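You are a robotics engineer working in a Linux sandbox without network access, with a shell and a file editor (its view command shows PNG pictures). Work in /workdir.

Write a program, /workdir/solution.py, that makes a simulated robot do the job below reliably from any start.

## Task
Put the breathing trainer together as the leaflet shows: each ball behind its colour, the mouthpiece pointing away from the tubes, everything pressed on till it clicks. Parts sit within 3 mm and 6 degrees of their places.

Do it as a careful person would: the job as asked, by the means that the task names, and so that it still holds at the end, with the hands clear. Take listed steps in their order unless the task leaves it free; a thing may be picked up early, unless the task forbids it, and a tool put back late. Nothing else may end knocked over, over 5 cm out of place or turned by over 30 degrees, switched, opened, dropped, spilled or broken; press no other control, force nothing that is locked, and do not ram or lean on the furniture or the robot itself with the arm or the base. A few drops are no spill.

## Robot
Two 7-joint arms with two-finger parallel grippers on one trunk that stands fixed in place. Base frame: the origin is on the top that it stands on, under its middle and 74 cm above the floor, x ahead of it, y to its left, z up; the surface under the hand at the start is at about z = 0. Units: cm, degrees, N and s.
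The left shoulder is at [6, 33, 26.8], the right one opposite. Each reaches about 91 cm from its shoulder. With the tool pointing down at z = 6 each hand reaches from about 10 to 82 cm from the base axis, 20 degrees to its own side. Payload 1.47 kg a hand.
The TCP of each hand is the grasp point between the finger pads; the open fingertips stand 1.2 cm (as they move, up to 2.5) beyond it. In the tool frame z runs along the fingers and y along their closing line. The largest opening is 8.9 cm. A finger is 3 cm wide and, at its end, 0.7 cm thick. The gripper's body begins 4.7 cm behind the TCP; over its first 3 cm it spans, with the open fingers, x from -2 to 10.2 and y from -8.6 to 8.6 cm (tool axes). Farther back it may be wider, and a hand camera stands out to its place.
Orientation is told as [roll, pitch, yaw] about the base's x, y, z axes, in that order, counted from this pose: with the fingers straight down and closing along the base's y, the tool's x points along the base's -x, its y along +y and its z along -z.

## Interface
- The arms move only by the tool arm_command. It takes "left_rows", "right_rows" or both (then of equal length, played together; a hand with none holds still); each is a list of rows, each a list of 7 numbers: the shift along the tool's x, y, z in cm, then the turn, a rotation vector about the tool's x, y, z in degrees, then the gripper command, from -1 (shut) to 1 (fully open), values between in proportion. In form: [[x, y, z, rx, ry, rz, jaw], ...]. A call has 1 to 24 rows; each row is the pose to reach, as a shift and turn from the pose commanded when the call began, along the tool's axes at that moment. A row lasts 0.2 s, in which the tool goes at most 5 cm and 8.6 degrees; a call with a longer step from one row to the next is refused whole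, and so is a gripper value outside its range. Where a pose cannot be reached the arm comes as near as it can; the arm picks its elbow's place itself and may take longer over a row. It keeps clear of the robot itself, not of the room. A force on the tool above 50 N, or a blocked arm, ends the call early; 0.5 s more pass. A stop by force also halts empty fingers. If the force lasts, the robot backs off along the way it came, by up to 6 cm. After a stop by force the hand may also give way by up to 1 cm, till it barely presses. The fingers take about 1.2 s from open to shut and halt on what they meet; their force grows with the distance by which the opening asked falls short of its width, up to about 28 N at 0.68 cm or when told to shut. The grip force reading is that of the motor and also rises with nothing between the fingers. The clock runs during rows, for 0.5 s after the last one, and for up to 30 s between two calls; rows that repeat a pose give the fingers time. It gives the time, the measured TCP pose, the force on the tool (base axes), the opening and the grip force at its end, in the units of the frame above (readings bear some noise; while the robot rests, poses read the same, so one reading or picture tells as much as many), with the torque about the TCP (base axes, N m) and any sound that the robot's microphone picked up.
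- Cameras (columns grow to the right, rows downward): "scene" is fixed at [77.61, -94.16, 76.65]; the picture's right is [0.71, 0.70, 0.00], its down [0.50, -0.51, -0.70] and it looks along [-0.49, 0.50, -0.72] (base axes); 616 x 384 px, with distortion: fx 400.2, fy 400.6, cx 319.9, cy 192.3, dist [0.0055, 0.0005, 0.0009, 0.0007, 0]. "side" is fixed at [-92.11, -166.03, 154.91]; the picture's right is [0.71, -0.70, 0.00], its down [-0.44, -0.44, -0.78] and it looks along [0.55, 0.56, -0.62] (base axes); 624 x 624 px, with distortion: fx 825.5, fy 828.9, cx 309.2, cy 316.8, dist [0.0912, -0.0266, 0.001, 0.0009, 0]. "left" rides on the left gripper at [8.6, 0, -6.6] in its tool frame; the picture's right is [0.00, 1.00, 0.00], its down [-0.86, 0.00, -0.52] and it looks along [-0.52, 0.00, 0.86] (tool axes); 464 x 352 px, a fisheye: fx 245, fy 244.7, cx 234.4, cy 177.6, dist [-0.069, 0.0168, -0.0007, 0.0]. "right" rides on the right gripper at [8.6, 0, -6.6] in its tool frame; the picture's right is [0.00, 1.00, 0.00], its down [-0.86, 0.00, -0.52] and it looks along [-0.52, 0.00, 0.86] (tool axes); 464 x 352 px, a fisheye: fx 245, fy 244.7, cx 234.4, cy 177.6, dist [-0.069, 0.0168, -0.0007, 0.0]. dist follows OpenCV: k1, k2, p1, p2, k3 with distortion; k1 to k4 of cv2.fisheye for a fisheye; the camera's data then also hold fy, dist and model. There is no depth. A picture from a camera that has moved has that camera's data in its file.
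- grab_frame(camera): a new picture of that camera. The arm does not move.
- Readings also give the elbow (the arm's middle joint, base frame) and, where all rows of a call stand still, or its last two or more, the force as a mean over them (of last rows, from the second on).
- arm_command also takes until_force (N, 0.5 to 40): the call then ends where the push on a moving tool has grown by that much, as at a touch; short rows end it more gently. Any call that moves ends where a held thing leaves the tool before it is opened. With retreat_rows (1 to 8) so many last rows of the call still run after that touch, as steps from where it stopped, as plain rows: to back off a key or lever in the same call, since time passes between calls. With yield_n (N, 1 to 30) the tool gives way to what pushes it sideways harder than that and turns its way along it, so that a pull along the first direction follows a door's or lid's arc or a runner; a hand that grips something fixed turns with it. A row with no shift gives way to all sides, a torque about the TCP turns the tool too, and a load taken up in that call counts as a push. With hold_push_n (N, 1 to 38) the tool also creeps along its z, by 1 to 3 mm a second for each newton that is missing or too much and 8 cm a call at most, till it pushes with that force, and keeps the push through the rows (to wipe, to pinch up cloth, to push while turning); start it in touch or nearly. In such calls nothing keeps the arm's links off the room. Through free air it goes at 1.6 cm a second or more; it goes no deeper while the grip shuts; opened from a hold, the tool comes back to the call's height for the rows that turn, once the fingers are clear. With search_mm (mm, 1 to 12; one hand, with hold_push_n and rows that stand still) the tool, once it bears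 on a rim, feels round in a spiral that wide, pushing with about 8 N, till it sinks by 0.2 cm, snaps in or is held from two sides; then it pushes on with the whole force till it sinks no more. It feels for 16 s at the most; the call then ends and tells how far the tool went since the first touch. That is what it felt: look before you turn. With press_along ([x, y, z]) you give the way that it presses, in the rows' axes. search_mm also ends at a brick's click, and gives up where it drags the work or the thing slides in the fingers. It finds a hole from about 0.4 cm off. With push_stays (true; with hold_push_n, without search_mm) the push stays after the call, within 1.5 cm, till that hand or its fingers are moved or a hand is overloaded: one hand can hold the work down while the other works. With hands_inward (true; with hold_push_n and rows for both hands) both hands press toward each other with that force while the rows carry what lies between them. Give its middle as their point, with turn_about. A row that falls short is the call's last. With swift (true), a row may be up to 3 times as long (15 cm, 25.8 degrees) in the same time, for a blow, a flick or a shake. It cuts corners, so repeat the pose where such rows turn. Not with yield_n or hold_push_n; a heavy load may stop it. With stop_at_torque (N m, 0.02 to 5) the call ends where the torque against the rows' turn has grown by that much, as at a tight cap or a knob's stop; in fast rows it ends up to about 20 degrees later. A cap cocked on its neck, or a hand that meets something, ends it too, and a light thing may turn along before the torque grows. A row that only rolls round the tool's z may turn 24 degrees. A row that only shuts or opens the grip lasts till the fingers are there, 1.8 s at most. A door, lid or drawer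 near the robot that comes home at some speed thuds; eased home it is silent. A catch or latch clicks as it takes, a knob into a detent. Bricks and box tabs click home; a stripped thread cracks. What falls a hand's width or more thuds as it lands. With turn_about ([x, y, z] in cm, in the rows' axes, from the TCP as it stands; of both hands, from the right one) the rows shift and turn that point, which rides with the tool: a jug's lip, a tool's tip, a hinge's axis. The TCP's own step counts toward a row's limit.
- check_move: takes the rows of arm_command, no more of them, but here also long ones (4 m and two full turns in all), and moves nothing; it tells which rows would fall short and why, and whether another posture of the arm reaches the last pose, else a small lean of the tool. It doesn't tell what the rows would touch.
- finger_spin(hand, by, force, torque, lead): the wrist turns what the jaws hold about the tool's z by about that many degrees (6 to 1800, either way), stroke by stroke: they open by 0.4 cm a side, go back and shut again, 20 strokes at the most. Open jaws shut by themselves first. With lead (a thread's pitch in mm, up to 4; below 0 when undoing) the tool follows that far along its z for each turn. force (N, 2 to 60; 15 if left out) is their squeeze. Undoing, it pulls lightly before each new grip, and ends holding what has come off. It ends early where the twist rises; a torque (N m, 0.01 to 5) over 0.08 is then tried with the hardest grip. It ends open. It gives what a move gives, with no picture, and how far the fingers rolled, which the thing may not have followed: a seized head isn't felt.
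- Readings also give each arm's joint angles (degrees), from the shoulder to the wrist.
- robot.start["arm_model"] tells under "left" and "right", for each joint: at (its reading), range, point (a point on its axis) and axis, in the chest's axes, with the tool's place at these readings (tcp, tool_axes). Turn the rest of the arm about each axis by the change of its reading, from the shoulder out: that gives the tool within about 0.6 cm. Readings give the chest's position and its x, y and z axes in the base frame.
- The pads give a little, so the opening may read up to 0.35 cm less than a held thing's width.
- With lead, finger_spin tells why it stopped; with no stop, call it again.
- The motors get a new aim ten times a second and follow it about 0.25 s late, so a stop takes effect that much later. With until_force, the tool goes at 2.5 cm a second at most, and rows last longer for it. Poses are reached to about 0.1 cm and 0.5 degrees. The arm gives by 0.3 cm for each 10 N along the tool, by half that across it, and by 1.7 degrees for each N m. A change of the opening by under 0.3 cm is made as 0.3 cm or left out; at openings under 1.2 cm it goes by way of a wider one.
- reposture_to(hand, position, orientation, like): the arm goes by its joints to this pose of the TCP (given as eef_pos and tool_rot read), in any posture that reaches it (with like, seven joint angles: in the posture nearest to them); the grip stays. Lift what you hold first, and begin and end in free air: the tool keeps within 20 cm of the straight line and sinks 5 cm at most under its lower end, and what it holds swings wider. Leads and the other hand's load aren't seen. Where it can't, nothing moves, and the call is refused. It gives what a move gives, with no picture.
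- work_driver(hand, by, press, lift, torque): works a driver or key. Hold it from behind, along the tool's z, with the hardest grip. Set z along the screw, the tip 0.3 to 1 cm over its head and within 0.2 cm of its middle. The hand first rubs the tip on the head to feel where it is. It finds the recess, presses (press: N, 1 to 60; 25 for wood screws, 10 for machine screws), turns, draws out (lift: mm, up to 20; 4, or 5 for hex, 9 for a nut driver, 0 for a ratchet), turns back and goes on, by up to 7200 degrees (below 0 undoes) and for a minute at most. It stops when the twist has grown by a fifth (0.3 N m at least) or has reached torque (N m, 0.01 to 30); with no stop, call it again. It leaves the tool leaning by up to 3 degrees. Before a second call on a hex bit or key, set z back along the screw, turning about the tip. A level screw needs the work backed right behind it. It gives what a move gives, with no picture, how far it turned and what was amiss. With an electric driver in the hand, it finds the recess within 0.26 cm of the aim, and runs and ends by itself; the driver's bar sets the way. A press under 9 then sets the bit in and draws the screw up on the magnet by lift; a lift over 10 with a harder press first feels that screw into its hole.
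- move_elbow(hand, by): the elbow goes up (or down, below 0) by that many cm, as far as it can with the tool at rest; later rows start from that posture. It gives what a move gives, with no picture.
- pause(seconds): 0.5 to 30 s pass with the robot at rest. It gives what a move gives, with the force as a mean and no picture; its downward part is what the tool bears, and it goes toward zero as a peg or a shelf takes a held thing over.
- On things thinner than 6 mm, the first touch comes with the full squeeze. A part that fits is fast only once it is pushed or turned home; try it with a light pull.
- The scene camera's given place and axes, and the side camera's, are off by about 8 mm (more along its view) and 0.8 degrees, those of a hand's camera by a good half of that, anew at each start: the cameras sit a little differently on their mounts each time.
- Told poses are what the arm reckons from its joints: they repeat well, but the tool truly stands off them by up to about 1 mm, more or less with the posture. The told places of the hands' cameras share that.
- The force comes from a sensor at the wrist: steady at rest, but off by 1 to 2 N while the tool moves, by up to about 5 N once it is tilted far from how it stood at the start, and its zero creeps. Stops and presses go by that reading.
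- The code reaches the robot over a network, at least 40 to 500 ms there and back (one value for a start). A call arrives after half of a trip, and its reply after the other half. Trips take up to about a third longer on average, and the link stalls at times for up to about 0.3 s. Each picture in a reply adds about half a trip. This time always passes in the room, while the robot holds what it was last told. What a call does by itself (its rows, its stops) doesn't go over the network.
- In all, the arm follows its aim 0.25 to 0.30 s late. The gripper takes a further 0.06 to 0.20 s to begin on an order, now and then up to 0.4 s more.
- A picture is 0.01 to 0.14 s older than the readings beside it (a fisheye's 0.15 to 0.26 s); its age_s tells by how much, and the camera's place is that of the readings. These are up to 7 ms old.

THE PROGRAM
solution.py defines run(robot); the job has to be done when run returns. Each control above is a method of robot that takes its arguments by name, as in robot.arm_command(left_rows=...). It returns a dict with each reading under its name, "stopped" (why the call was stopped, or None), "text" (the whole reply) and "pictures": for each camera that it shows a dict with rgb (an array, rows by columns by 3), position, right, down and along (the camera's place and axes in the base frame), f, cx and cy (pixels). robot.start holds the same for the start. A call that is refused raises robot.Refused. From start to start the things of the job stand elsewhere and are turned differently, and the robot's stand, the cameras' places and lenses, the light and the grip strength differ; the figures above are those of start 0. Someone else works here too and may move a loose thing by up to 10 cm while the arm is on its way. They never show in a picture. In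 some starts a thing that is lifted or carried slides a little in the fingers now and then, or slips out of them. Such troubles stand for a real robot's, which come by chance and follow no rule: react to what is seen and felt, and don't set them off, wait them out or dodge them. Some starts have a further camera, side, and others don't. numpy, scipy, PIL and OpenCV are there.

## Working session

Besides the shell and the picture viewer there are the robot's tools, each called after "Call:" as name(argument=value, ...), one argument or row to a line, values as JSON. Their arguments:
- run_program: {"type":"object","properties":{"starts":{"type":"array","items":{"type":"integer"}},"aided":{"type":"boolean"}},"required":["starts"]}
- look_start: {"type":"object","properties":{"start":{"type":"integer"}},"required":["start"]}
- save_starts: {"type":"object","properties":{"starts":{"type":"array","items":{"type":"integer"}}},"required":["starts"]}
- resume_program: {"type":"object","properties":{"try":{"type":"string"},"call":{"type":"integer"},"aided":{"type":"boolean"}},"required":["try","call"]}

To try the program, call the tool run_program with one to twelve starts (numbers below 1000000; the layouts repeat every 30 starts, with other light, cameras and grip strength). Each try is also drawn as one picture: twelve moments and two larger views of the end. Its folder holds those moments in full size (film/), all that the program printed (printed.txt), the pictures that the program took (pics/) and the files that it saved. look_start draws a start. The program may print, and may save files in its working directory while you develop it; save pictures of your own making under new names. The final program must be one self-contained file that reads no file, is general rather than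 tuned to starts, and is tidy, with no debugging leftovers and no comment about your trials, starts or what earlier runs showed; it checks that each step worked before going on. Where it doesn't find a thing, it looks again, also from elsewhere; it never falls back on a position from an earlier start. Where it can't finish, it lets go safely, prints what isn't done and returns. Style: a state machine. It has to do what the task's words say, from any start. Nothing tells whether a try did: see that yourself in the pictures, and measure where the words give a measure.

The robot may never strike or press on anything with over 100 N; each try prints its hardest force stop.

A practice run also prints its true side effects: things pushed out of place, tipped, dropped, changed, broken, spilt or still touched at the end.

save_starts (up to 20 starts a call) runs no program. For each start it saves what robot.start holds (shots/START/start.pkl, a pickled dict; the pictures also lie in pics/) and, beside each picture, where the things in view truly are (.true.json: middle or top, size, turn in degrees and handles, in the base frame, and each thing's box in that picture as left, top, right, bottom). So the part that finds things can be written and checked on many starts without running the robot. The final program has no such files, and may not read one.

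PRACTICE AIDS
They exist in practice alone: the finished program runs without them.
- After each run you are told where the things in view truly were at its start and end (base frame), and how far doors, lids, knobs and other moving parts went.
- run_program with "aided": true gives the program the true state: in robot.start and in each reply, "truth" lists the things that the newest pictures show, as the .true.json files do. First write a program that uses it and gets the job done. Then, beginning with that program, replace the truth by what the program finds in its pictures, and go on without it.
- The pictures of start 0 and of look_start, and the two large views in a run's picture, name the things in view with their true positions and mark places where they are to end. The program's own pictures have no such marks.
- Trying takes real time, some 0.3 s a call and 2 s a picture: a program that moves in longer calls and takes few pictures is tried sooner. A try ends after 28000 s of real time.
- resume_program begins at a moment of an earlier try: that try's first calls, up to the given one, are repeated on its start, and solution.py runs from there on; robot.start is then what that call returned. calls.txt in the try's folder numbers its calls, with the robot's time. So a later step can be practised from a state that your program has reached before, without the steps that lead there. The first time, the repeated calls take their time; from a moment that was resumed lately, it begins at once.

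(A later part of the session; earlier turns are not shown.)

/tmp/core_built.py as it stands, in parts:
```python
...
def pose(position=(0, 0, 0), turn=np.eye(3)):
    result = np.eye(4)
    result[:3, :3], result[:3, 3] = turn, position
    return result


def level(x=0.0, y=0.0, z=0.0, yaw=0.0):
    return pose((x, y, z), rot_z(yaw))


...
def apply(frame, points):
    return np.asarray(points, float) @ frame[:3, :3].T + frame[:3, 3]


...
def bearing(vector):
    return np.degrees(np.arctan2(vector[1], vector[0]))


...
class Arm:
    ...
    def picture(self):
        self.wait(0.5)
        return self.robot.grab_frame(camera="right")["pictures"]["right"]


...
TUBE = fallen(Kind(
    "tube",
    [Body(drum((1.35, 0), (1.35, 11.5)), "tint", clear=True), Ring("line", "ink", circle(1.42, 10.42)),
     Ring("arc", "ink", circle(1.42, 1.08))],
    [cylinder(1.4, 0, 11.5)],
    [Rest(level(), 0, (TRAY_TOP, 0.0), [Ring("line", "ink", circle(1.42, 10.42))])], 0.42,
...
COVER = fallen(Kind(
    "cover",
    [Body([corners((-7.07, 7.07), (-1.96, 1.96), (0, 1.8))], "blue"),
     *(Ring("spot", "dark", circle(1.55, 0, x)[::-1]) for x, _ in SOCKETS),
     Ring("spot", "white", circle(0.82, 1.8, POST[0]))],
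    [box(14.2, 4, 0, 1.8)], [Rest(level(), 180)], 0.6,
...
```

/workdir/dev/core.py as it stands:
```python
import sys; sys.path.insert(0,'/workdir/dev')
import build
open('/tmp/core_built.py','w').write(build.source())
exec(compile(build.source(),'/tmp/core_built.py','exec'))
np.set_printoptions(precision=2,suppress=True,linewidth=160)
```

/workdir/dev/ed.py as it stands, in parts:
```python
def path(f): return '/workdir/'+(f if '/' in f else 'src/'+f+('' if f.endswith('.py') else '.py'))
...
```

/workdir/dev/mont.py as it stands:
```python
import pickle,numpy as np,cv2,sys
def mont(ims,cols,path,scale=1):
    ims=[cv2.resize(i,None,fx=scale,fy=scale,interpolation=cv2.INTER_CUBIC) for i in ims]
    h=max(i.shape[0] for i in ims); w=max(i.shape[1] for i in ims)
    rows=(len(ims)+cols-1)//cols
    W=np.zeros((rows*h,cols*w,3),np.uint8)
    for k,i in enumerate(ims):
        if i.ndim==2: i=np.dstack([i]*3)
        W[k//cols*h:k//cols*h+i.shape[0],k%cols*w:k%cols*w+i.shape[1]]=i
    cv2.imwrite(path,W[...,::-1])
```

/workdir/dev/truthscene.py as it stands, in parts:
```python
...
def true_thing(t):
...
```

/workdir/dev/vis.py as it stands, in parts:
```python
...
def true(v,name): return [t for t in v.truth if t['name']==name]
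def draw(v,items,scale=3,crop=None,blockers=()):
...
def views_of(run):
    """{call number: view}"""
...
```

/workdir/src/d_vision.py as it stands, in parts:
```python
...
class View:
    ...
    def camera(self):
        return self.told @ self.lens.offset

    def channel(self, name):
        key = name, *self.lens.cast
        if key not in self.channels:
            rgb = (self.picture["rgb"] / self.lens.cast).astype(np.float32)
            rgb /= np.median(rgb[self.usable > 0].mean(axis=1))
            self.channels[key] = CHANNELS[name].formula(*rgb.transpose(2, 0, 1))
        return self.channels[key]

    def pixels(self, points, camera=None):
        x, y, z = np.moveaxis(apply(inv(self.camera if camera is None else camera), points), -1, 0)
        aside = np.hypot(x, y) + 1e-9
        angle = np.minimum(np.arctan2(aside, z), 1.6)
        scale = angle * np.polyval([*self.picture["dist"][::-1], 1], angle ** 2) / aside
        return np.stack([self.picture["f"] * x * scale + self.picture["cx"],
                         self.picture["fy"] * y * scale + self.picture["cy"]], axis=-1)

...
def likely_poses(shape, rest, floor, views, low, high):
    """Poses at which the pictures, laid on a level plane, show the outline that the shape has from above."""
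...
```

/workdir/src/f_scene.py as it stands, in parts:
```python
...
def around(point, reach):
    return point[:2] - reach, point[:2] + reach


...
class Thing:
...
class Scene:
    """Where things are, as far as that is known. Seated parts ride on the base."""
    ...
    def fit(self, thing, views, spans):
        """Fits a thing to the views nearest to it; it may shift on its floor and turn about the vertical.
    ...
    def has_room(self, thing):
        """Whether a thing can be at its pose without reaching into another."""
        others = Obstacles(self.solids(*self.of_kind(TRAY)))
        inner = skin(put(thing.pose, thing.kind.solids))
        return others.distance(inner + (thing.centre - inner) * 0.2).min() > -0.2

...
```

Call:
run_program(
  starts=[46,31,34,56,57,68],
  aided=true,
)

```text
start 46: the program ran to its end; ended at 1431 s after 809 calls; force stops 0; side effects: none; picture: runs/036_start46/film.png
truly, at the start (base frame, cm): trainer base middle [30.1, -48.5, 6.9], turned 8.0 degrees; red ball middle [19.4, -30.2, 1.7], turned 157.0 degrees; yellow ball middle [24.2, -19.2, 1.7], turned 157.0 degrees; green ball middle [20.5, -23.1, 1.7], turned -39.0 degrees; clear tube middle [31.5, -22.4, 6.4], turned 157.0 degrees; clear tube middle [29.1, -27.9, 6.4], turned 157.0 degrees; clear tube middle [26.8, -33.4, 6.4], turned 157.0 degrees; trainer cover middle [46.1, -69.0, 0.9], turned 172.0 degrees; air filter middle [12.1, -52.4, 1.9], turned -27.0 degrees; mouthpiece middle [20.2, -75.9, 1.6], turned -68.0 degrees; red lead middle [38.4, -1.3, 0.2]; filter holder middle [27.0, -64.0, 0.5], turned -90.0 degrees; blue lead middle [38.5, -10.3, 0.2]; lead chart middle [59.1, 16.0, 8.9], turned -90.0 degrees; red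 plug middle [23.7, -3.6, 0.6], turned -90.0 degrees; red plug middle [23.7, 1.0, 0.6], turned -90.0 degrees
truly, at the end (base frame, cm): trainer base middle [29.8, -48.2, 6.9], turned 6.0 degrees; red ball middle [24.8, -46.4, 2.7], turned 16.0 degrees; yellow ball middle [28.4, -46.0, 2.7], turned 34.0 degrees; green ball middle [32.2, -45.4, 2.7], turned -70.0 degrees; clear tube middle [28.5, -46.0, 7.4], turned 36.0 degrees; clear tube middle [24.7, -46.4, 7.4], turned -23.0 degrees; clear tube middle [32.3, -45.5, 7.4], turned 171.0 degrees; trainer cover middle [47.5, -62.1, 0.9], turned 173.0 degrees; air filter middle [12.1, -52.4, 1.9], turned -27.0 degrees; mouthpiece middle [20.2, -75.9, 1.6], turned -68.0 degrees; pad board middle [30.5, 16.0, 1.4], turned -90.0 degrees; red plug middle [23.7, 1.0, 0.6], turned -90.0 degrees; red plug middle [23.7, -3.6, 0.6], turned -90.0 degrees; blue plug middle [23.7, -8.0, 0.6], turned -90.0 degrees; blue plug middle [23.7, -12.6, 0.6], turned -90.0 degrees; muscle stimulator middle [36.0, 40.5, 3.7], turned -90.0 degrees
pick: the part slipped out of the fingers
feel: the tube did not find its seat
pick: the part slipped out of the fingers
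find: the cover is nowhere to be seen
find: the cover is nowhere to be seen
pick: the cover is not where it was
find: the cover is nowhere to be seen
Not done: cover, filter, mouthpiece

start 31: the program ran to its end; ended at 1402 s after 747 calls; force stops 0; side effects: none; picture: runs/036_start31/film.png
truly, at the start (base frame, cm): trainer base middle [15.2, -50.3, 6.9], turned -56.0 degrees; red ball middle [26.8, -30.6, 1.7], turned 151.0 degrees; yellow ball middle [32.6, -20.1, 1.7], turned 151.0 degrees; green ball middle [29.7, -25.4, 1.7], turned 151.0 degrees; clear tube middle [39.6, -24.0, 6.4], turned 151.0 degrees; clear tube middle [36.7, -29.3, 6.4], turned 151.0 degrees; clear tube middle [33.8, -34.5, 6.4], turned 151.0 degrees; trainer cover middle [33.4, -53.0, 0.9], turned 72.0 degrees; air filter middle [19.8, -63.8, 1.9], turned 168.0 degrees; mouthpiece middle [33.2, -72.8, 1.6], turned -99.0 degrees; red lead middle [38.4, -1.3, 0.2]; blue lead middle [38.5, -10.3, 0.2]; lead chart middle [59.1, 16.0, 8.9], turned -90.0 degrees; filter holder middle [27.0, -64.0, 0.5], turned -90.0 degrees; red plug middle [23.7, -3.6, 0.6], turned -90.0 degrees; red plug middle [23.7, 1.0, 0.6], turned -90.0 degrees
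truly, at the end (base frame, cm): trainer base middle [15.5, -50.3, 6.9], turned -56.0 degrees; red ball middle [14.8, -44.9, 2.7], turned 106.0 degrees; yellow ball middle [16.9, -48.1, 2.7], turned 92.0 degrees; green ball middle [19.1, -51.1, 2.7], turned 91.0 degrees; clear tube middle [16.8, -48.0, 7.4], turned 78.0 degrees; clear tube middle [14.7, -44.9, 7.4], turned 94.0 degrees; clear tube middle [19.0, -51.2, 7.4], turned -42.0 degrees; trainer cover middle [17.5, -49.0, 13.4], turned -56.0 degrees; air filter middle [15.7, -56.0, 3.5], turned 83.0 degrees; mouthpiece middle [41.7, -76.7, 1.3], turned -155.0 degrees; filter holder middle [27.0, -64.0, 0.5], turned -90.0 degrees; leaflet middle [59.2, -47.7, 13.3], turned -91.0 degrees
pick: the part slipped out of the fingers
pick: the cover is not where it was
pick: the part slipped out of the fingers
pick: the part slipped out of the fingers
pick: the part slipped out of the fingers
verify: the mouthpiece is not where it was
verify: the mouthpiece is not where it was
choose: the mouthpiece is not where it was
choose: the mouthpiece is not where it was
choose: the mouthpiece is not where it was
choose: the mouthpiece is not where it was
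choose: the mouthpiece is not where it was
choose: the mouthpiece is not where it was
choose: the mouthpiece is not where it was
choose: the mouthpiece is not where it was
Not done: mouthpiece

start 34: the program ran to its end; ended at 621 s after 393 calls; force stops 0; side effects: none; picture: runs/036_start34/film.png
truly, at the start (base frame, cm): trainer base middle [22.8, -51.0, 6.9], turned 17.0 degrees; red ball middle [17.1, -30.8, 1.7], turned -180.0 degrees; yellow ball middle [15.2, -17.6, 1.7], turned -167.0 degrees; green ball middle [17.1, -24.8, 1.7], turned -180.0 degrees; clear tube middle [25.0, -18.8, 6.4], turned -180.0 degrees; clear tube middle [25.1, -24.8, 6.4], turned -180.0 degrees; clear tube middle [25.1, -30.8, 6.4], turned -180.0 degrees; trainer cover middle [43.9, -75.1, 0.9], turned 154.0 degrees; air filter middle [36.9, -61.5, 1.9], turned 159.0 degrees; mouthpiece middle [14.1, -71.0, 1.6], turned -95.0 degrees; red lead middle [38.4, -1.3, 0.2]; blue lead middle [38.5, -10.3, 0.2]; lead chart middle [59.1, 16.0, 8.9], turned -90.0 degrees; red plug middle [23.7, 1.0, 0.6], turned -90.0 degrees; red plug middle [23.7, -3.6, 0.6], turned -90.0 degrees; pad board middle [30.5, 16.0, 1.4], turned -90.0 degrees
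truly, at the end (base frame, cm): trainer base middle [22.9, -51.1, 6.9], turned 17.0 degrees; red ball middle [16.9, -30.9, 1.7], turned -179.0 degrees; yellow ball middle [19.0, 4.1, 1.1], turned 125.0 degrees; green ball middle [-3.3, -7.2, 1.1], turned -129.0 degrees; clear tube middle [21.1, -49.1, 7.4], turned -148.0 degrees; clear tube middle [17.5, -50.2, 7.4], turned 77.0 degrees; clear tube middle [15.6, -27.1, 2.0], turned 59.0 degrees; trainer cover middle [43.9, -75.1, 0.9], turned 154.0 degrees; air filter middle [36.9, -61.5, 1.9], turned 159.0 degrees; mouthpiece middle [14.1, -71.0, 1.6], turned -95.0 degrees; peg drainer middle [21.0, -24.8, 1.0], turned -90.0 degrees; blue plug middle [23.7, -12.6, 0.6], turned -90.0 degrees; blue plug middle [23.7, -8.0, 0.6], turned -90.0 degrees; red plug middle [23.7, -3.6, 0.6], turned -90.0 degrees; red plug middle [23.7, 1.0, 0.6], turned -90.0 degrees; blue lead middle [38.5, -10.3, 0.2]
pick: the part slipped out of the fingers
choose: the tube is not where it was
choose: the tube is not where it was
choose: the tube is not where it was
choose: the tube is not where it was
choose: the tube is not where it was
choose: the tube is not where it was
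choose: the tube is not where it was
choose: the tube is not where it was
choose: the tube is not where it was
choose: the tube is not where it was
choose: the tube is not where it was
choose: the tube is not where it was
choose: the tube is not where it was
choose: the tube is not where it was
choose: the tube is not where it was
Not done: tube behind the green dot, red ball, yellow ball, green ball, cover, filter, mouthpiece

start 56: the program ran to its end; ended at 2407 s after 1179 calls; force stops 0; side effects: breath red on the floor; picture: runs/036_start56/film.png
truly, at the start (base frame, cm): trainer base middle [22.4, -52.2, 6.9], turned -163.0 degrees; red ball middle [21.3, -43.1, 1.1], turned 175.0 degrees; yellow ball middle [21.9, -19.3, 1.7], turned 178.0 degrees; green ball middle [21.7, -25.3, 1.7], turned 178.0 degrees; clear tube middle [29.9, -19.6, 6.4], turned 178.0 degrees; clear tube middle [29.7, -25.6, 6.4], turned 178.0 degrees; clear tube middle [29.5, -31.6, 6.4], turned 178.0 degrees; trainer cover middle [43.8, -76.2, 0.9], turned -167.0 degrees; air filter middle [38.7, -55.4, 1.9], turned 40.0 degrees; mouthpiece middle [15.7, -67.6, 1.2], turned 8.0 degrees; red lead middle [38.4, -1.3, 0.2]; blue lead middle [38.4, -10.3, 0.2]; lead chart middle [59.1, 16.0, 8.9], turned -90.0 degrees; filter holder middle [27.0, -64.0, 0.5], turned -90.0 degrees; red plug middle [23.7, -3.6, 0.6], turned -90.0 degrees; red plug middle [23.7, 1.0, 0.6], turned -90.0 degrees
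truly, at the end (base frame, cm): trainer base middle [29.8, -47.9, 6.9], turned 59.0 degrees; red ball middle [-36.4, -89.4, -72.9], turned -175.0 degrees; yellow ball middle [21.9, -19.3, 1.7], turned 178.0 degrees; green ball middle [21.7, -25.3, 1.7], turned 178.0 degrees; clear tube middle [27.2, -47.7, 7.4], turned 164.0 degrees; clear tube middle [25.3, -50.9, 7.4], turned -28.0 degrees; clear tube middle [21.0, -40.5, 1.4], turned -20.0 degrees; trainer cover middle [43.8, -76.2, 0.9], turned -167.0 degrees; air filter middle [38.7, -55.4, 1.9], turned 40.0 degrees; mouthpiece middle [15.7, -67.6, 1.2], turned 8.0 degrees; filter holder middle [27.0, -64.0, 0.5], turned -90.0 degrees; leaflet middle [55.8, -40.0, 13.3], turned -83.0 degrees
pick: the part slipped out of the fingers
pick: the tube is not where it was
pick: the tube is not where it was
pick: the tube is not where it was
pick: the tube is not where it was
pick: the tube is not where it was
verify: the tube is not where it was
pick: the tube is not where it was
pick: the tube is not where it was
verify: the tube is not where it was
pick: the tube is not where it was
pick: the tube is not where it was
pick: the tube is not where it was
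pick: the tube is not where it was
pick: the tube is not where it was
pick: the tube is not where it was
Not done: tube behind the green dot, red ball, yellow ball, green ball, cover, filter, mouthpiece

start 57: the program ran to its end; ended at 1402 s after 834 calls; force stops 0; side effects: none; picture: runs/036_start57/film.png
truly, at the start (base frame, cm): trainer base middle [19.9, -54.1, 6.9], turned -11.0 degrees; red ball middle [24.3, -38.4, 1.7], turned -157.0 degrees; yellow ball middle [19.6, -27.4, 1.7], turned -157.0 degrees; green ball middle [21.9, -32.9, 1.7], turned -157.0 degrees; clear tube middle [27.0, -24.3, 6.4], turned -157.0 degrees; clear tube middle [29.3, -29.8, 6.4], turned -157.0 degrees; clear tube middle [31.6, -35.3, 6.4], turned -157.0 degrees; trainer cover middle [36.6, -58.6, 0.9], turned 76.0 degrees; air filter middle [4.9, -61.1, 1.9], turned -143.0 degrees; mouthpiece middle [20.6, -78.4, 1.6], turned -86.0 degrees; lead chart middle [54.1, 11.0, 8.9], turned -90.0 degrees; red lead middle [33.4, -6.3, 0.2]; blue lead middle [33.5, -15.3, 0.2]; pad board middle [25.5, 11.0, 1.4], turned -90.0 degrees; filter holder middle [22.0, -69.0, 0.5], turned -90.0 degrees; red plug middle [18.7, -4.0, 0.6], turned -90.0 degrees
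truly, at the end (base frame, cm): trainer base middle [20.2, -54.3, 6.9], turned -13.0 degrees; red ball middle [15.9, -50.9, 2.7], turned 112.0 degrees; yellow ball middle [19.7, -51.7, 2.7], turned -114.0 degrees; green ball middle [23.3, -52.5, 2.7], turned -156.0 degrees; clear tube middle [19.6, -51.7, 7.4], turned -178.0 degrees; clear tube middle [15.9, -50.9, 7.4], turned 136.0 degrees; clear tube middle [23.3, -52.5, 7.4], turned 107.0 degrees; trainer cover middle [20.7, -51.9, 13.4], turned -13.0 degrees; air filter middle [24.2, -58.3, 3.5], turned -132.0 degrees; mouthpiece middle [23.9, -59.3, 6.0], turned -13.0 degrees; filter holder middle [22.0, -69.0, 0.5], turned -90.0 degrees; leaflet middle [53.8, -56.1, 13.3], turned -89.0 degrees; peg drainer middle [25.6, -31.5, 1.0], turned -67.0 degrees
pick: the part slipped out of the fingers
pick: the part slipped out of the fingers
pick: the tube is not where it was
pick: the cover is not where it was
pick: the part slipped out of the fingers
carry: the part slipped out of the fingers
pick: the part slipped out of the fingers
pick: the part slipped out of the fingers
All steps are made.

start 68: the program ran to its end; ended at 1333 s after 824 calls; force stops 0; side effects: none; picture: runs/036_start68/film.png
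truly, at the start (base frame, cm): trainer base middle [23.1, -46.0, 6.9], turned -63.0 degrees; red ball middle [26.9, -26.8, 1.7], turned 171.0 degrees; yellow ball middle [28.8, -15.0, 1.7], turned 171.0 degrees; green ball middle [27.9, -20.9, 1.7], turned 171.0 degrees; clear tube middle [36.7, -16.3, 6.4], turned 171.0 degrees; clear tube middle [35.8, -22.2, 6.4], turned 171.0 degrees; clear tube middle [34.8, -28.1, 6.4], turned 171.0 degrees; trainer cover middle [38.7, -56.2, 0.9], turned -81.0 degrees; air filter middle [17.5, -65.2, 1.9], turned -111.0 degrees; mouthpiece middle [24.5, -70.4, 1.2], turned -117.0 degrees; blue lead middle [38.5, -5.3, 0.2]; red lead middle [38.4, 3.7, 0.2]; peg drainer middle [31.8, -21.6, 1.0], turned -99.0 degrees; blue plug middle [23.7, -7.6, 0.6], turned -90.0 degrees; blue plug middle [23.7, -3.0, 0.6], turned -90.0 degrees; red plug middle [23.7, 1.4, 0.6], turned -90.0 degrees
truly, at the end (base frame, cm): trainer base middle [23.2, -46.0, 6.9], turned -63.0 degrees; red ball middle [26.9, -26.8, 1.7], turned 171.0 degrees; yellow ball middle [28.8, -15.0, 1.7], turned 171.0 degrees; green ball middle [27.9, -20.9, 1.7], turned 171.0 degrees; clear tube middle [24.9, -44.0, 7.4], turned 162.0 degrees; clear tube middle [23.1, -40.6, 7.4], turned -94.0 degrees; clear tube middle [29.5, -42.0, 1.4], turned 33.0 degrees; trainer cover middle [38.7, -56.2, 0.9], turned -81.0 degrees; air filter middle [17.5, -65.2, 1.9], turned -111.0 degrees; mouthpiece middle [24.5, -70.4, 1.2], turned -117.0 degrees; pad board middle [30.5, 21.0, 1.4], turned -90.0 degrees; lead chart middle [59.1, 21.0, 8.9], turned -90.0 degrees; red lead middle [38.4, 3.7, 0.2]; red plug middle [23.7, 6.0, 0.6], turned -90.0 degrees; muscle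 stimulator middle [36.0, 45.5, 3.7], turned -90.0 degrees; red plug middle [23.7, 1.4, 0.6], turned -90.0 degrees
pick: the part slipped out of the fingers
pick: the tube is not where it was
pick: the tube has shifted
pick: the tube is not where it was
pick: the tube is not where it was
pick: the tube is not where it was
pick: the tube is not where it was
pick: the tube is not where it was
pick: the tube is not where it was
pick: the tube is not where it was
pick: the tube is not where it was
pick: the tube is not where it was
pick: the tube is not where it was
pick: the tube is not where it was
verify: the tube is not where it was
pick: the tube is not where it was
Not done: tube behind the green dot, red ball, yellow ball, green ball, cover, filter, mouthpiece
```

```bash
cd /workdir && python3 dev/sum.py 036 420; echo; grep -A9 REFASTEN runs/036_start57/log.txt | cut -c1-150 | head -12; echo; sed -n '/DROP cover/,$p' runs/036_start46/log.txt | cut -c1-150 | grep -v "1 views" | head -30;  sed -n '/DROP cover/,$p' runs/036_start46/log.txt | grep -B6 -A2 "cover is not where" | cut -c1-150
```

```text
036_start31 F | tub DROP | tub t0.13 P0.04* | tub t0.01 P-0.01* F V | tub> | tub t0.54 t0.02 P-0.08* P15.71 P15.54 P15.56 | red | yel | gre | cov !!cover is not where it was@327 F | cov DROP F | cov t0.16 P0.04* | fil DROP F V | fil> | fil SLID t0.17 P0.05* | mou DROP F V | mou> V | mou> V | mou> V !!mouthpiece is not where it was@587 F V | mou> V !!mouthpiece is not where it was@620 F V !!mouthpiece is not where it was@635 F V 
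036_start34 F | tub DROP | tub t0.13 P0.04* | tub t0.11 P0.03* F V !!tube is not where it was@140 F V !!tube is not where it was@158 F V !!tube is not where it was@176 F V !!tube is not where it was@194 F V !!tube is not where it was@212 F V !!tube is not where it was@230 F V !!tube is not where it was@248 F V !!tube is not where it was@266 F V !!tube is not where it was@284 F V !!tube is not where it was@302 F V !!tube is not w
036_start46 F | tub DROP | tub t0.07 P-0.04* | tub t0.70 t0.12 P0.01* F V | tub> | tub SLID t0.83 t0.84 t0.80 t0.78 t0.78 !!tube did not find its seat@227 SLID t0.65 t0.61 t0.61 t0.05 P-0.05* P15.50 P15.51 P15.51 | red | yel | gre | cov DROP F !!cover is nowhere to be seen@507 F !!cover is nowhere to be seen@611 F | cov !!cover is not where it was@701 F !!cover is nowhere to be seen@808
036_start56 F | bas> V | bas> | tub DROP | tub SLID t0.05 P-0.04* | tub t0.11 P0.01* F | tub !!tube is not where it was@196 F | tub !!tube is not where it was@247 F | tub !!tube is not where it was@298 F | tub !!tube is not where it was@352 F | tub !!tube is not where it was@435 F V !!tube is not where it was@500 F | tub !!tube is not where it was@573 F | tub !!tube is not where it was@646 F V !!tube is not where it was@711 F | 
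036_start57 F | tub DROP | tub t0.68 t0.08 P-0.01* | tub t0.11 P-0.01* F V | tub> F V | tub> | tub> SLID | tub !!tube is not where it was@235 F V | tub> | tub> | tub t0.01 P-0.04* P15.61 P15.60 P15.60 | red SLID | yel V | gre | cov !!cover is not where it was@464 F | cov DROP F | cov F V | cov> | cov> | cov t0.13 P0.06* F | fil DROP F | fil t0.15 P0.04* | mou DROP F V | mou> | mou> | mou t0.94 t0.60 SLID P0.02* END
036_start68 F | tub DROP | tub t0.10 P-0.03* | tub t0.16 P0.02* F | tub !!tube is not where it was@165 F | tub !!tube has shifted@215 | tub !!tube is not where it was@219 F | tub !!tube is not where it was@269 F | tub !!tube is not where it was@337 F | tub !!tube is not where it was@353 F | tub !!tube is not where it was@418 F | tub !!tube is not where it was@440 F | tub !!tube is not where it was@456 F | tub !!tube is not where

REFASTEN call 334 t 608.0 cpu 111
   track base True 1.00/142 1.00/142 err [0.20 -0.13 -0.05] dyaw -0.5
   sink True [1.65 30.00] short [16.07 -51.05 15.61] F [-0.4, 0.8, 1.5] [] n 340
   track base True 0.99/140 0.99/140 err [0.23 -0.10 -0.05] dyaw -0.6
   sink True [1.65 30.00] short [19.74 -51.75 15.60] F [0.2, 0.7, 1.6] [] n 347
   track base True 0.99/125 0.99/124 err [0.25 -0.07 -0.05] dyaw -0.6
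   sink True [1.65 30.00] short [23.55 -52.51 15.60] F [0.1, 0.5, 1.0] [] n 354
CHOOSE call 355 t 656.5 cpu 113
   plan ('red ball', True, 'lean 11>0 cost 3.7', '[24.40 -38.51 1.70]', '[16.09 -50.87 14.20]')
PICK call 355 t 656.5 cpu 114

   DROP cover 11 [45.95 -68.95 0.90]
   !! Trouble the part slipped out of the fingers | call 397 tool [45.98 -68.88 13.76] gap 0.0 None [0.7, -0.2, 0.5]
RECOVER call 397 t 679.0 cpu 65
CHOOSE call 398 t 680.4 cpu 65
CHECK call 398 t 680.4 cpu 65
   track base True 1.00/176 1.00/176 err [-0.12 0.07 -0.05] dyaw -0.2
   inseat cover False 0.05/132 [0.07 0.01 0.07 -0.01 -0.01 -0.24] err [-17.99 16.37 12.57] tilt 0.0/180
   track base True 0.99/161 0.99/161 err [-0.11 0.07 -0.05] dyaw -0.0
   inseat cover False 0.06/126 [-0.03 0.06 0.02 0.11 0.57 -2.57] err [-18.09 16.42 12.52] tilt 0.6/180
CHOOSE call 404 t None cpu 66
FIND call 404 t None cpu 66
   spot cover 2 views [0.84 0.84 0.58 0.55 0.52]  []
   spot cover 2 views [0.99 0.99 0.59 0.51 0.51]  []
   spot cover 6 views [0.99 0.99 0.91 0.90 0.81]  []
   !! Trouble the cover is nowhere to be seen | call 507 tool [8.06 17.30 28.43] gap 0.0 None None
RECOVER call 507 t None cpu 107
CHOOSE call 507 t None cpu 107
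FIND call 507 t None cpu 107
   spot cover 2 views [0.86 0.86 0.59 0.56 0.52]  []
   spot cover 2 views [0.99 0.99 0.62 0.52 0.51]  []
   spot cover 6 views [0.99 0.98 0.88 0.87 0.85]  []
   !! Trouble the cover is nowhere to be seen | call 611 tool [8.11 17.29 28.39] gap 0.0 None None
RECOVER call 611 t None cpu 148
CHOOSE call 611 t None cpu 148
FIND call 611 t None cpu 148
   spot cover 2 views [0.86 0.85 0.57 0.56 0.55]  []
   spot cover 2 views [0.99 0.98 0.63 0.53 0.53]  []
   spot cover 6 views [0.99 0.98 0.89 0.88 0.81]  []
CHOOSE call 697 t None cpu 184
   plan ('cover', True, 'lean 0>0 cost 1.0', '[30.04 6.95 0.00]', '[29.44 -45.74 12.50]')
   spot cover 1 views [0.09 0.09 0.09 0.09 0.08]  []
   spot cover 1 views [0.64 0.51 0.51 0.50 0.49]  ['err [-17.46 69.05 0.00] tilt 0.0/180']
CHOOSE call 697 t None cpu 184
   plan ('cover', True, 'lean 0>0 cost 1.0', '[30.04 6.95 0.00]', '[29.44 -45.74 12.50]')
PICK call 697 t None cpu 184
   track cover False 0.17/141 err [-17.46 69.05 0.00] tilt 0.0/180
   !! Trouble the cover is not where it was | call 701 tool [30.04 6.95 18.73] gap 5.54 None None
RECOVER call 701 t None cpu 184
CHOOSE call 701 t None cpu 184
```

```bash
cd /workdir && for s in 56 68; do echo == $s; sed -n '/DROP tube/,$p' runs/036_start$s/log.txt | grep -B12 -m3 "not where it was" | cut -c1-170 | grep -v "^RECOVER\|^CHOOSE\|hold same" | tail -30; done
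```

```text
== 56
   spot tube 1 views [1.00 1.00 1.00 0.25 0.21]  []
   spot tube 1 views [1.00 0.91 0.47 0.40 0.33]  ['err [24.49 26.81 5.00] tilt 0.0/90']
   plan ('tube', True, 'lean 0>0 cost 0.4', '[45.49 -13.69 0.65]', '[29.19 -44.27 1.65]')
PICK call 192 t None cpu 68
   track tube False 0.15/34 err [24.49 26.81 5.00] tilt 0.0/90
   !! Trouble the tube is not where it was | call 196 tool [45.51 -13.71 26.79] gap 4.43 None None
--
FIND call 196 t None cpu 68
   spot tube 2 views [0.39 0.37 0.36 0.36 0.35]  []
   spot tube 2 views [1.00 1.00 1.00 1.00 1.00]  []
   spot tube 2 views [0.41 0.36 0.34 0.32 0.32]  []
   spot tube 2 views [1.00 1.00 1.00 1.00 0.98]  []
   spot tube 6 views [0.98 0.95 0.93 0.93 0.92]  []
   spot tube 1 views [0.55 0.51 0.30 0.26 0.23]  ['err [24.06 33.38 5.00] tilt 0.0/90']
   plan ('tube', True, 'lean 0>0 cost 0.9', '[45.06 -7.12 0.65]', '[29.19 -44.27 1.65]')
PICK call 243 t None cpu 81
   track tube False 0.11/35 err [24.06 33.38 5.00] tilt 0.0/90
   !! Trouble the tube is not where it was | call 247 tool [45.12 -7.19 26.79] gap 4.43 None None
--
FIND call 247 t None cpu 81
   spot tube 2 views [0.38 0.35 0.34 0.33 0.33]  []
   spot tube 2 views [1.00 1.00 1.00 1.00 1.00]  []
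   spot tube 2 views [0.39 0.34 0.31 0.31 0.30]  []
   spot tube 2 views [1.00 1.00 0.97 0.93 0.93]  []
   spot tube 6 views [1.00 1.00 0.99 0.99 0.95]  []
   spot tube 1 views [0.58 0.51 0.27 0.24 0.20]  ['err [24.04 33.40 5.00] tilt 0.0/90']
   plan ('tube', True, 'lean 0>0 cost 0.9', '[45.04 -7.10 0.65]', '[29.19 -44.27 1.65]')
PICK call 294 t None cpu 96
   track tube False 0.21/34 err [24.04 33.40 5.00] tilt 0.0/90
   !! Trouble the tube is not where it was | call 298 tool [45.02 -7.10 26.82] gap 4.43 None None
== 68
   spot tube 1 views [1.00 1.00 1.00 0.96 0.26]  []
   spot tube 1 views [1.00 1.00 1.00 0.19 0.16]  []
   spot tube 1 views [1.00 0.57 0.53 0.22 0.22]  ['err [15.47 38.15 5.00] tilt 0.0/90']
   plan ('tube', True, 'lean 0>0 cost 0.6', '[44.97 -3.85 0.65]', '[26.56 -47.34 1.65]')
PICK call 161 t None cpu 50
   track tube False 0.17/36 err [15.47 38.15 5.00] tilt 0.0/90
   !! Trouble the tube is not where it was | call 165 tool [44.98 -3.89 26.78] gap 4.35 None None
--
   spot tube 6 views [1.00 1.00 0.98 0.98 0.98]  []
   spot tube 1 views [1.00 0.57 0.53 0.36 0.35]  ['err [15.47 38.10 5.00] tilt 0.0/90']
   plan ('tube', True, 'lean 0>0 cost 0.6', '[44.97 -3.90 0.65]', '[26.56 -47.34 1.65]')
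PICK call 211 t None cpu 66
   track tube True 0.53/36 err [14.71 37.79 5.00] tilt 0.0/90
   !! Trouble the tube has shifted | call 215 tool [44.96 -3.96 26.77] gap 4.35 None None
   plan ('tube', True, 'lean 0>0 cost 0.4', '[44.21 -4.21 0.65]', '[26.56 -47.34 1.65]')
PICK call 215 t None cpu 71
   track tube False 0.11/36 err [14.71 37.79 5.00] tilt 0.0/90
   !! Trouble the tube is not where it was | call 219 tool [44.25 -4.31 26.77] gap 4.35 None None
--
FIND call 219 t None cpu 71
   spot tube 2 views [1.00 1.00 0.37 0.34 0.34]  []
   spot tube 2 views [1.00 1.00 1.00 1.00 1.00]  []
   spot tube 2 views [1.00 1.00 0.39 0.38 0.38]  []
   spot tube 2 views [1.00 1.00 1.00 1.00 1.00]  []
   spot tube 6 views [1.00 0.98 0.98 0.98 0.95]  []
   spot tube 1 views [1.00 0.57 0.53 0.28 0.25]  ['err [15.46 38.12 5.00] tilt 0.0/90']
   plan ('tube', True, 'lean 0>0 cost 0.6', '[44.96 -3.88 0.65]', '[26.56 -47.34 1.65]')
PICK call 265 t None cpu 87
   track tube False 0.20/35 err [15.46 38.12 5.00] tilt 0.0/90
   !! Trouble the tube is not where it was | call 269 tool [45.02 -3.94 26.80] gap 4.35 None None
```

```bash
cd /workdir/dev && cat > /tmp/a.py <<'E'
import sys; sys.path.insert(0,'/workdir/dev')
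from vis import *
def lying(t,kind,ri,dy=0): return level(*t['centre'][:2],0,t['yaw']+dy)@kind.rests[ri].pose
ims=[]
for run,name,n0,kind,ri in (('036_start56','clear tube',196,TUBE,1),('036_start68','clear tube',219,TUBE,1),('036_start46','trainer cover',404,COVER,3)):
    V=views_of(run); c=[]
    for n in sorted(V):
        if n<=n0 or n>n0+60: continue
        T=[t for t in true(V[n],name) if t['tilt']>60]
        if T: c.append((norm(V[n].camera[:3,3]-T[0]['centre']),n,T[0]))
    c.sort(key=lambda a:a[0]); print(run,[(round(a[0]),a[1]) for a in c],c[0][2])
    for d,n,t in c[:4]:
        v=V[n]; p=v.pixels(np.array(t['centre'])).astype(int); im=(v.picture['rgb']/v.lens.cast).clip(0,255).astype(np.uint8)
        x=np.clip(p[0]-90,0,464-180); y=np.clip(p[1]-80,0,352-160); ims.append(im[y:y+160,x:x+180])
mont(ims,4,'/tmp/o.png',2)
E
python3 /tmp/a.py
```

```text
036_start56 [(29, 221), (33, 206), (34, 218), (39, 209), (40, 215), (42, 233), (45, 212), (46, 236), (48, 199), (48, 250), (48, 230), (53, 243), (53, 239), (54, 247), (54, 254), (54, 203), (57, 227), (68, 224)] {'name': 'clear tube', 'centre': [21.0, -40.5, 1.4], 'size': [2.8, 2.8, 11.5], 'yaw': -20.0, 'tilt': 90, 'foot_top_z': [-0.6, 3.4]}
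036_start68 [(30, 243), (34, 228), (34, 278), (37, 240), (41, 255), (41, 231), (42, 237), (43, 258), (46, 252), (50, 234), (51, 272), (51, 222), (52, 265), (52, 261), (54, 269), (57, 249), (57, 225), (57, 275), (68, 246)] {'name': 'clear tube', 'centre': [29.5, -42.0, 1.4], 'size': [2.8, 2.8, 11.5], 'yaw': 33.0, 'tilt': 90, 'foot_top_z': [-0.5, 3.3]}
036_start46 [(29, 414), (30, 410), (31, 417), (31, 442), (33, 407), (35, 439), (38, 454), (40, 451), (44, 448), (44, 423), (46, 445), (46, 460), (48, 420), (53, 457), (53, 426), (58, 463), (61, 429), (76, 432), (86, 435)] {'name': 'trainer cover', 'centre': [47.5, -62.1, 0.9], 'size': [14.2, 4.0, 1.8], 'yaw': 173.0, 'tilt': 180, 'foot_top_z': [0.0, 1.8]}
```

View /tmp/o.png

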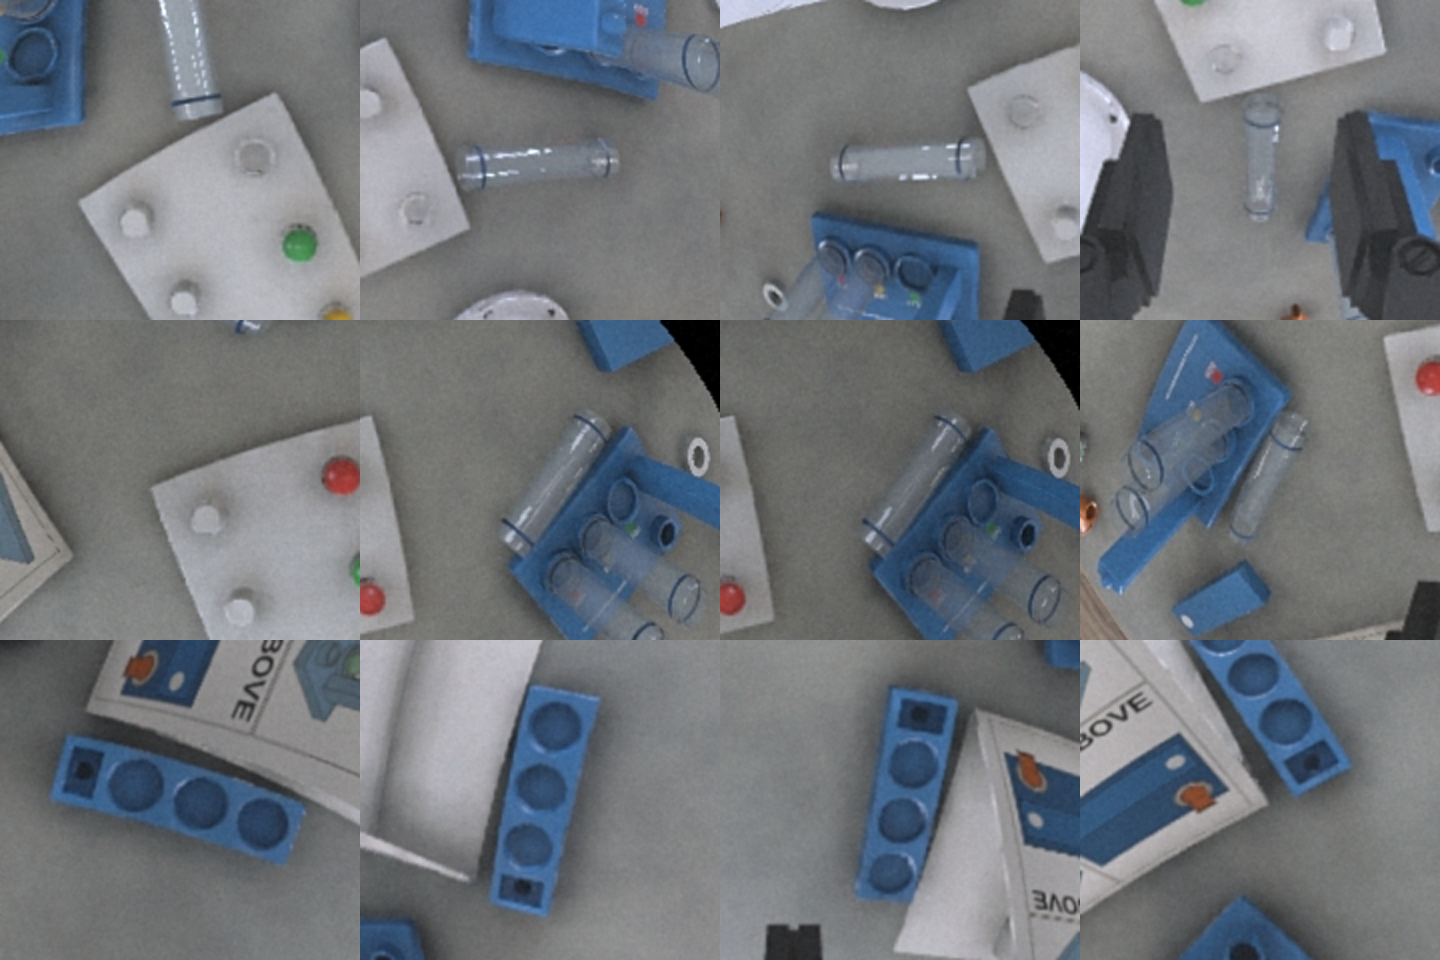

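```bash
cd /workdir/dev && cat > /tmp/a.py <<'E'
import sys; sys.path.insert(0,'/workdir/dev')
from vis import *
from truthscene import true_thing
for run,ns in (('036_start56',(206,209)),('036_start56',(212,215,218,221,224,227)),('036_start68',(228,231)),('036_start68',(234,237,240,243,246,249))):
    V=views_of(run); ns=[n for n in ns if n in V]; vs=[V[n] for n in ns]
    T={t['name']+str(t['centre']):t for v in vs for t in v.truth}.values(); sc=Scene()
    for t in T:
        th=true_thing(t)
        if t['name']=='clear tube' and t['tilt']>60: tt=t
        elif th: sc.loose.append(th)
    area=around(np.array(tt['centre']),16); rest=TUBE.rests[1]
    G=likely_poses(TUBE.shape,rest,0.0,vs,*area); print(run,ns,tt['centre'],tt['yaw'],[(apply(g,(0,0,5.75))[:2].round(1),round(bearing(g[:3,2]))) for g in G[::2]])
    for g in G:
        f=sc.fit(Thing(TUBE,g),vs,(6,4,2))
        if norm(apply(g,(0,0,5.75))-tt['centre'])<4: print('   ',round(f.score,2),f.seen,apply(f.pose,(0,0,5.75)),round(bearing(f.pose[:3,2])),sc.has_room(Thing(TUBE,f.pose)))
    best=max((sc.fit(Thing(TUBE,level(*tt['centre'][:2],0,y)@rest.pose),vs,(12,8,4,2)) for y in range(0,180,15)),key=merit); print('  best',round(best.score,2),best.seen,apply(best.pose,(0,0,5.75)),round(bearing(best.pose[:3,2])))
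    if len(ns)==2:
        v=vs[0]; im=v.channel('tint'); cv2.imwrite('/tmp/%s.png'%run,np.hstack([draw(v,[(TUBE.shape,best.pose)],2)[...,::-1],cv2.resize(np.dstack([(im+.02)/.18*255]*3),None,fx=2,fy=2)]))
a=[cv2.imread('/tmp/036_start%d.png'%s) for s in (56,68)]; cv2.imwrite('/tmp/o.png',cv2.resize(np.vstack(a),None,fx=.75,fy=.75,interpolation=cv2.INTER_AREA))
E
python3 /tmp/a.py
```

```text
036_start56 [206, 209] [21.0, -40.5, 1.4] -20.0 [(array([ 20.7, -41.1]), 70), (array([ 23.2, -35.1]), 60), (array([ 30.5, -27.8]), 90), (array([ 30.5, -25.3]), 90)]
    0.63 202 [ 20.96 -40.48   1.35] 70 True
    0.64 200 [ 20.97 -40.47   1.35] -110 True
  best 0.66 202 [ 20.96 -40.47   1.35] 70
036_start56 [212, 215, 218, 221, 224, 227] [21.0, -40.5, 1.4] -20.0 [(array([ 20.7, -41.1]), 70), (array([ 22.5, -36.9]), 70), (array([ 30.9, -29.2]), 90), (array([ 21.1, -34.1]), 110)]
    0.43 171 [ 20.87 -41.13   1.35] 72 True
    0.37 160 [ 20.89 -41.17   1.35] -108 True
    0.16 213 [ 22.35 -36.69   1.41] 69 True
    0.15 209 [ 22.36 -36.72   1.37] -111 True
  best 0.71 174 [ 21.02 -40.45   1.35] 70
036_start68 [228, 231] [29.5, -42.0, 1.4] 33.0 [(array([ 38. , -56.2]), 80), (array([ 38.3, -53.4]), 100), (array([ 22.9, -39.4]), 20), (array([ 14.9, -46.1]), 50)]
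  best 0.8 101 [ 29.43 -42.12   1.35] 123
036_start68 [234, 237, 240, 243, 246, 249] [29.5, -42.0, 1.4] 33.0 [(array([ 38.3, -53.1]), 100), (array([ 22.9, -39.1]), 10), (array([ 39., -58.]), 90), (array([ 20.1, -39.4]), 20)]
  best 0.76 84 [ 29.58 -42.04   1.35] 123[ WARN:0@4.082] global loadsave.cpp:1063 imwrite_ Unsupported depth image for selected encoder is fallbacked to CV_8U.
```

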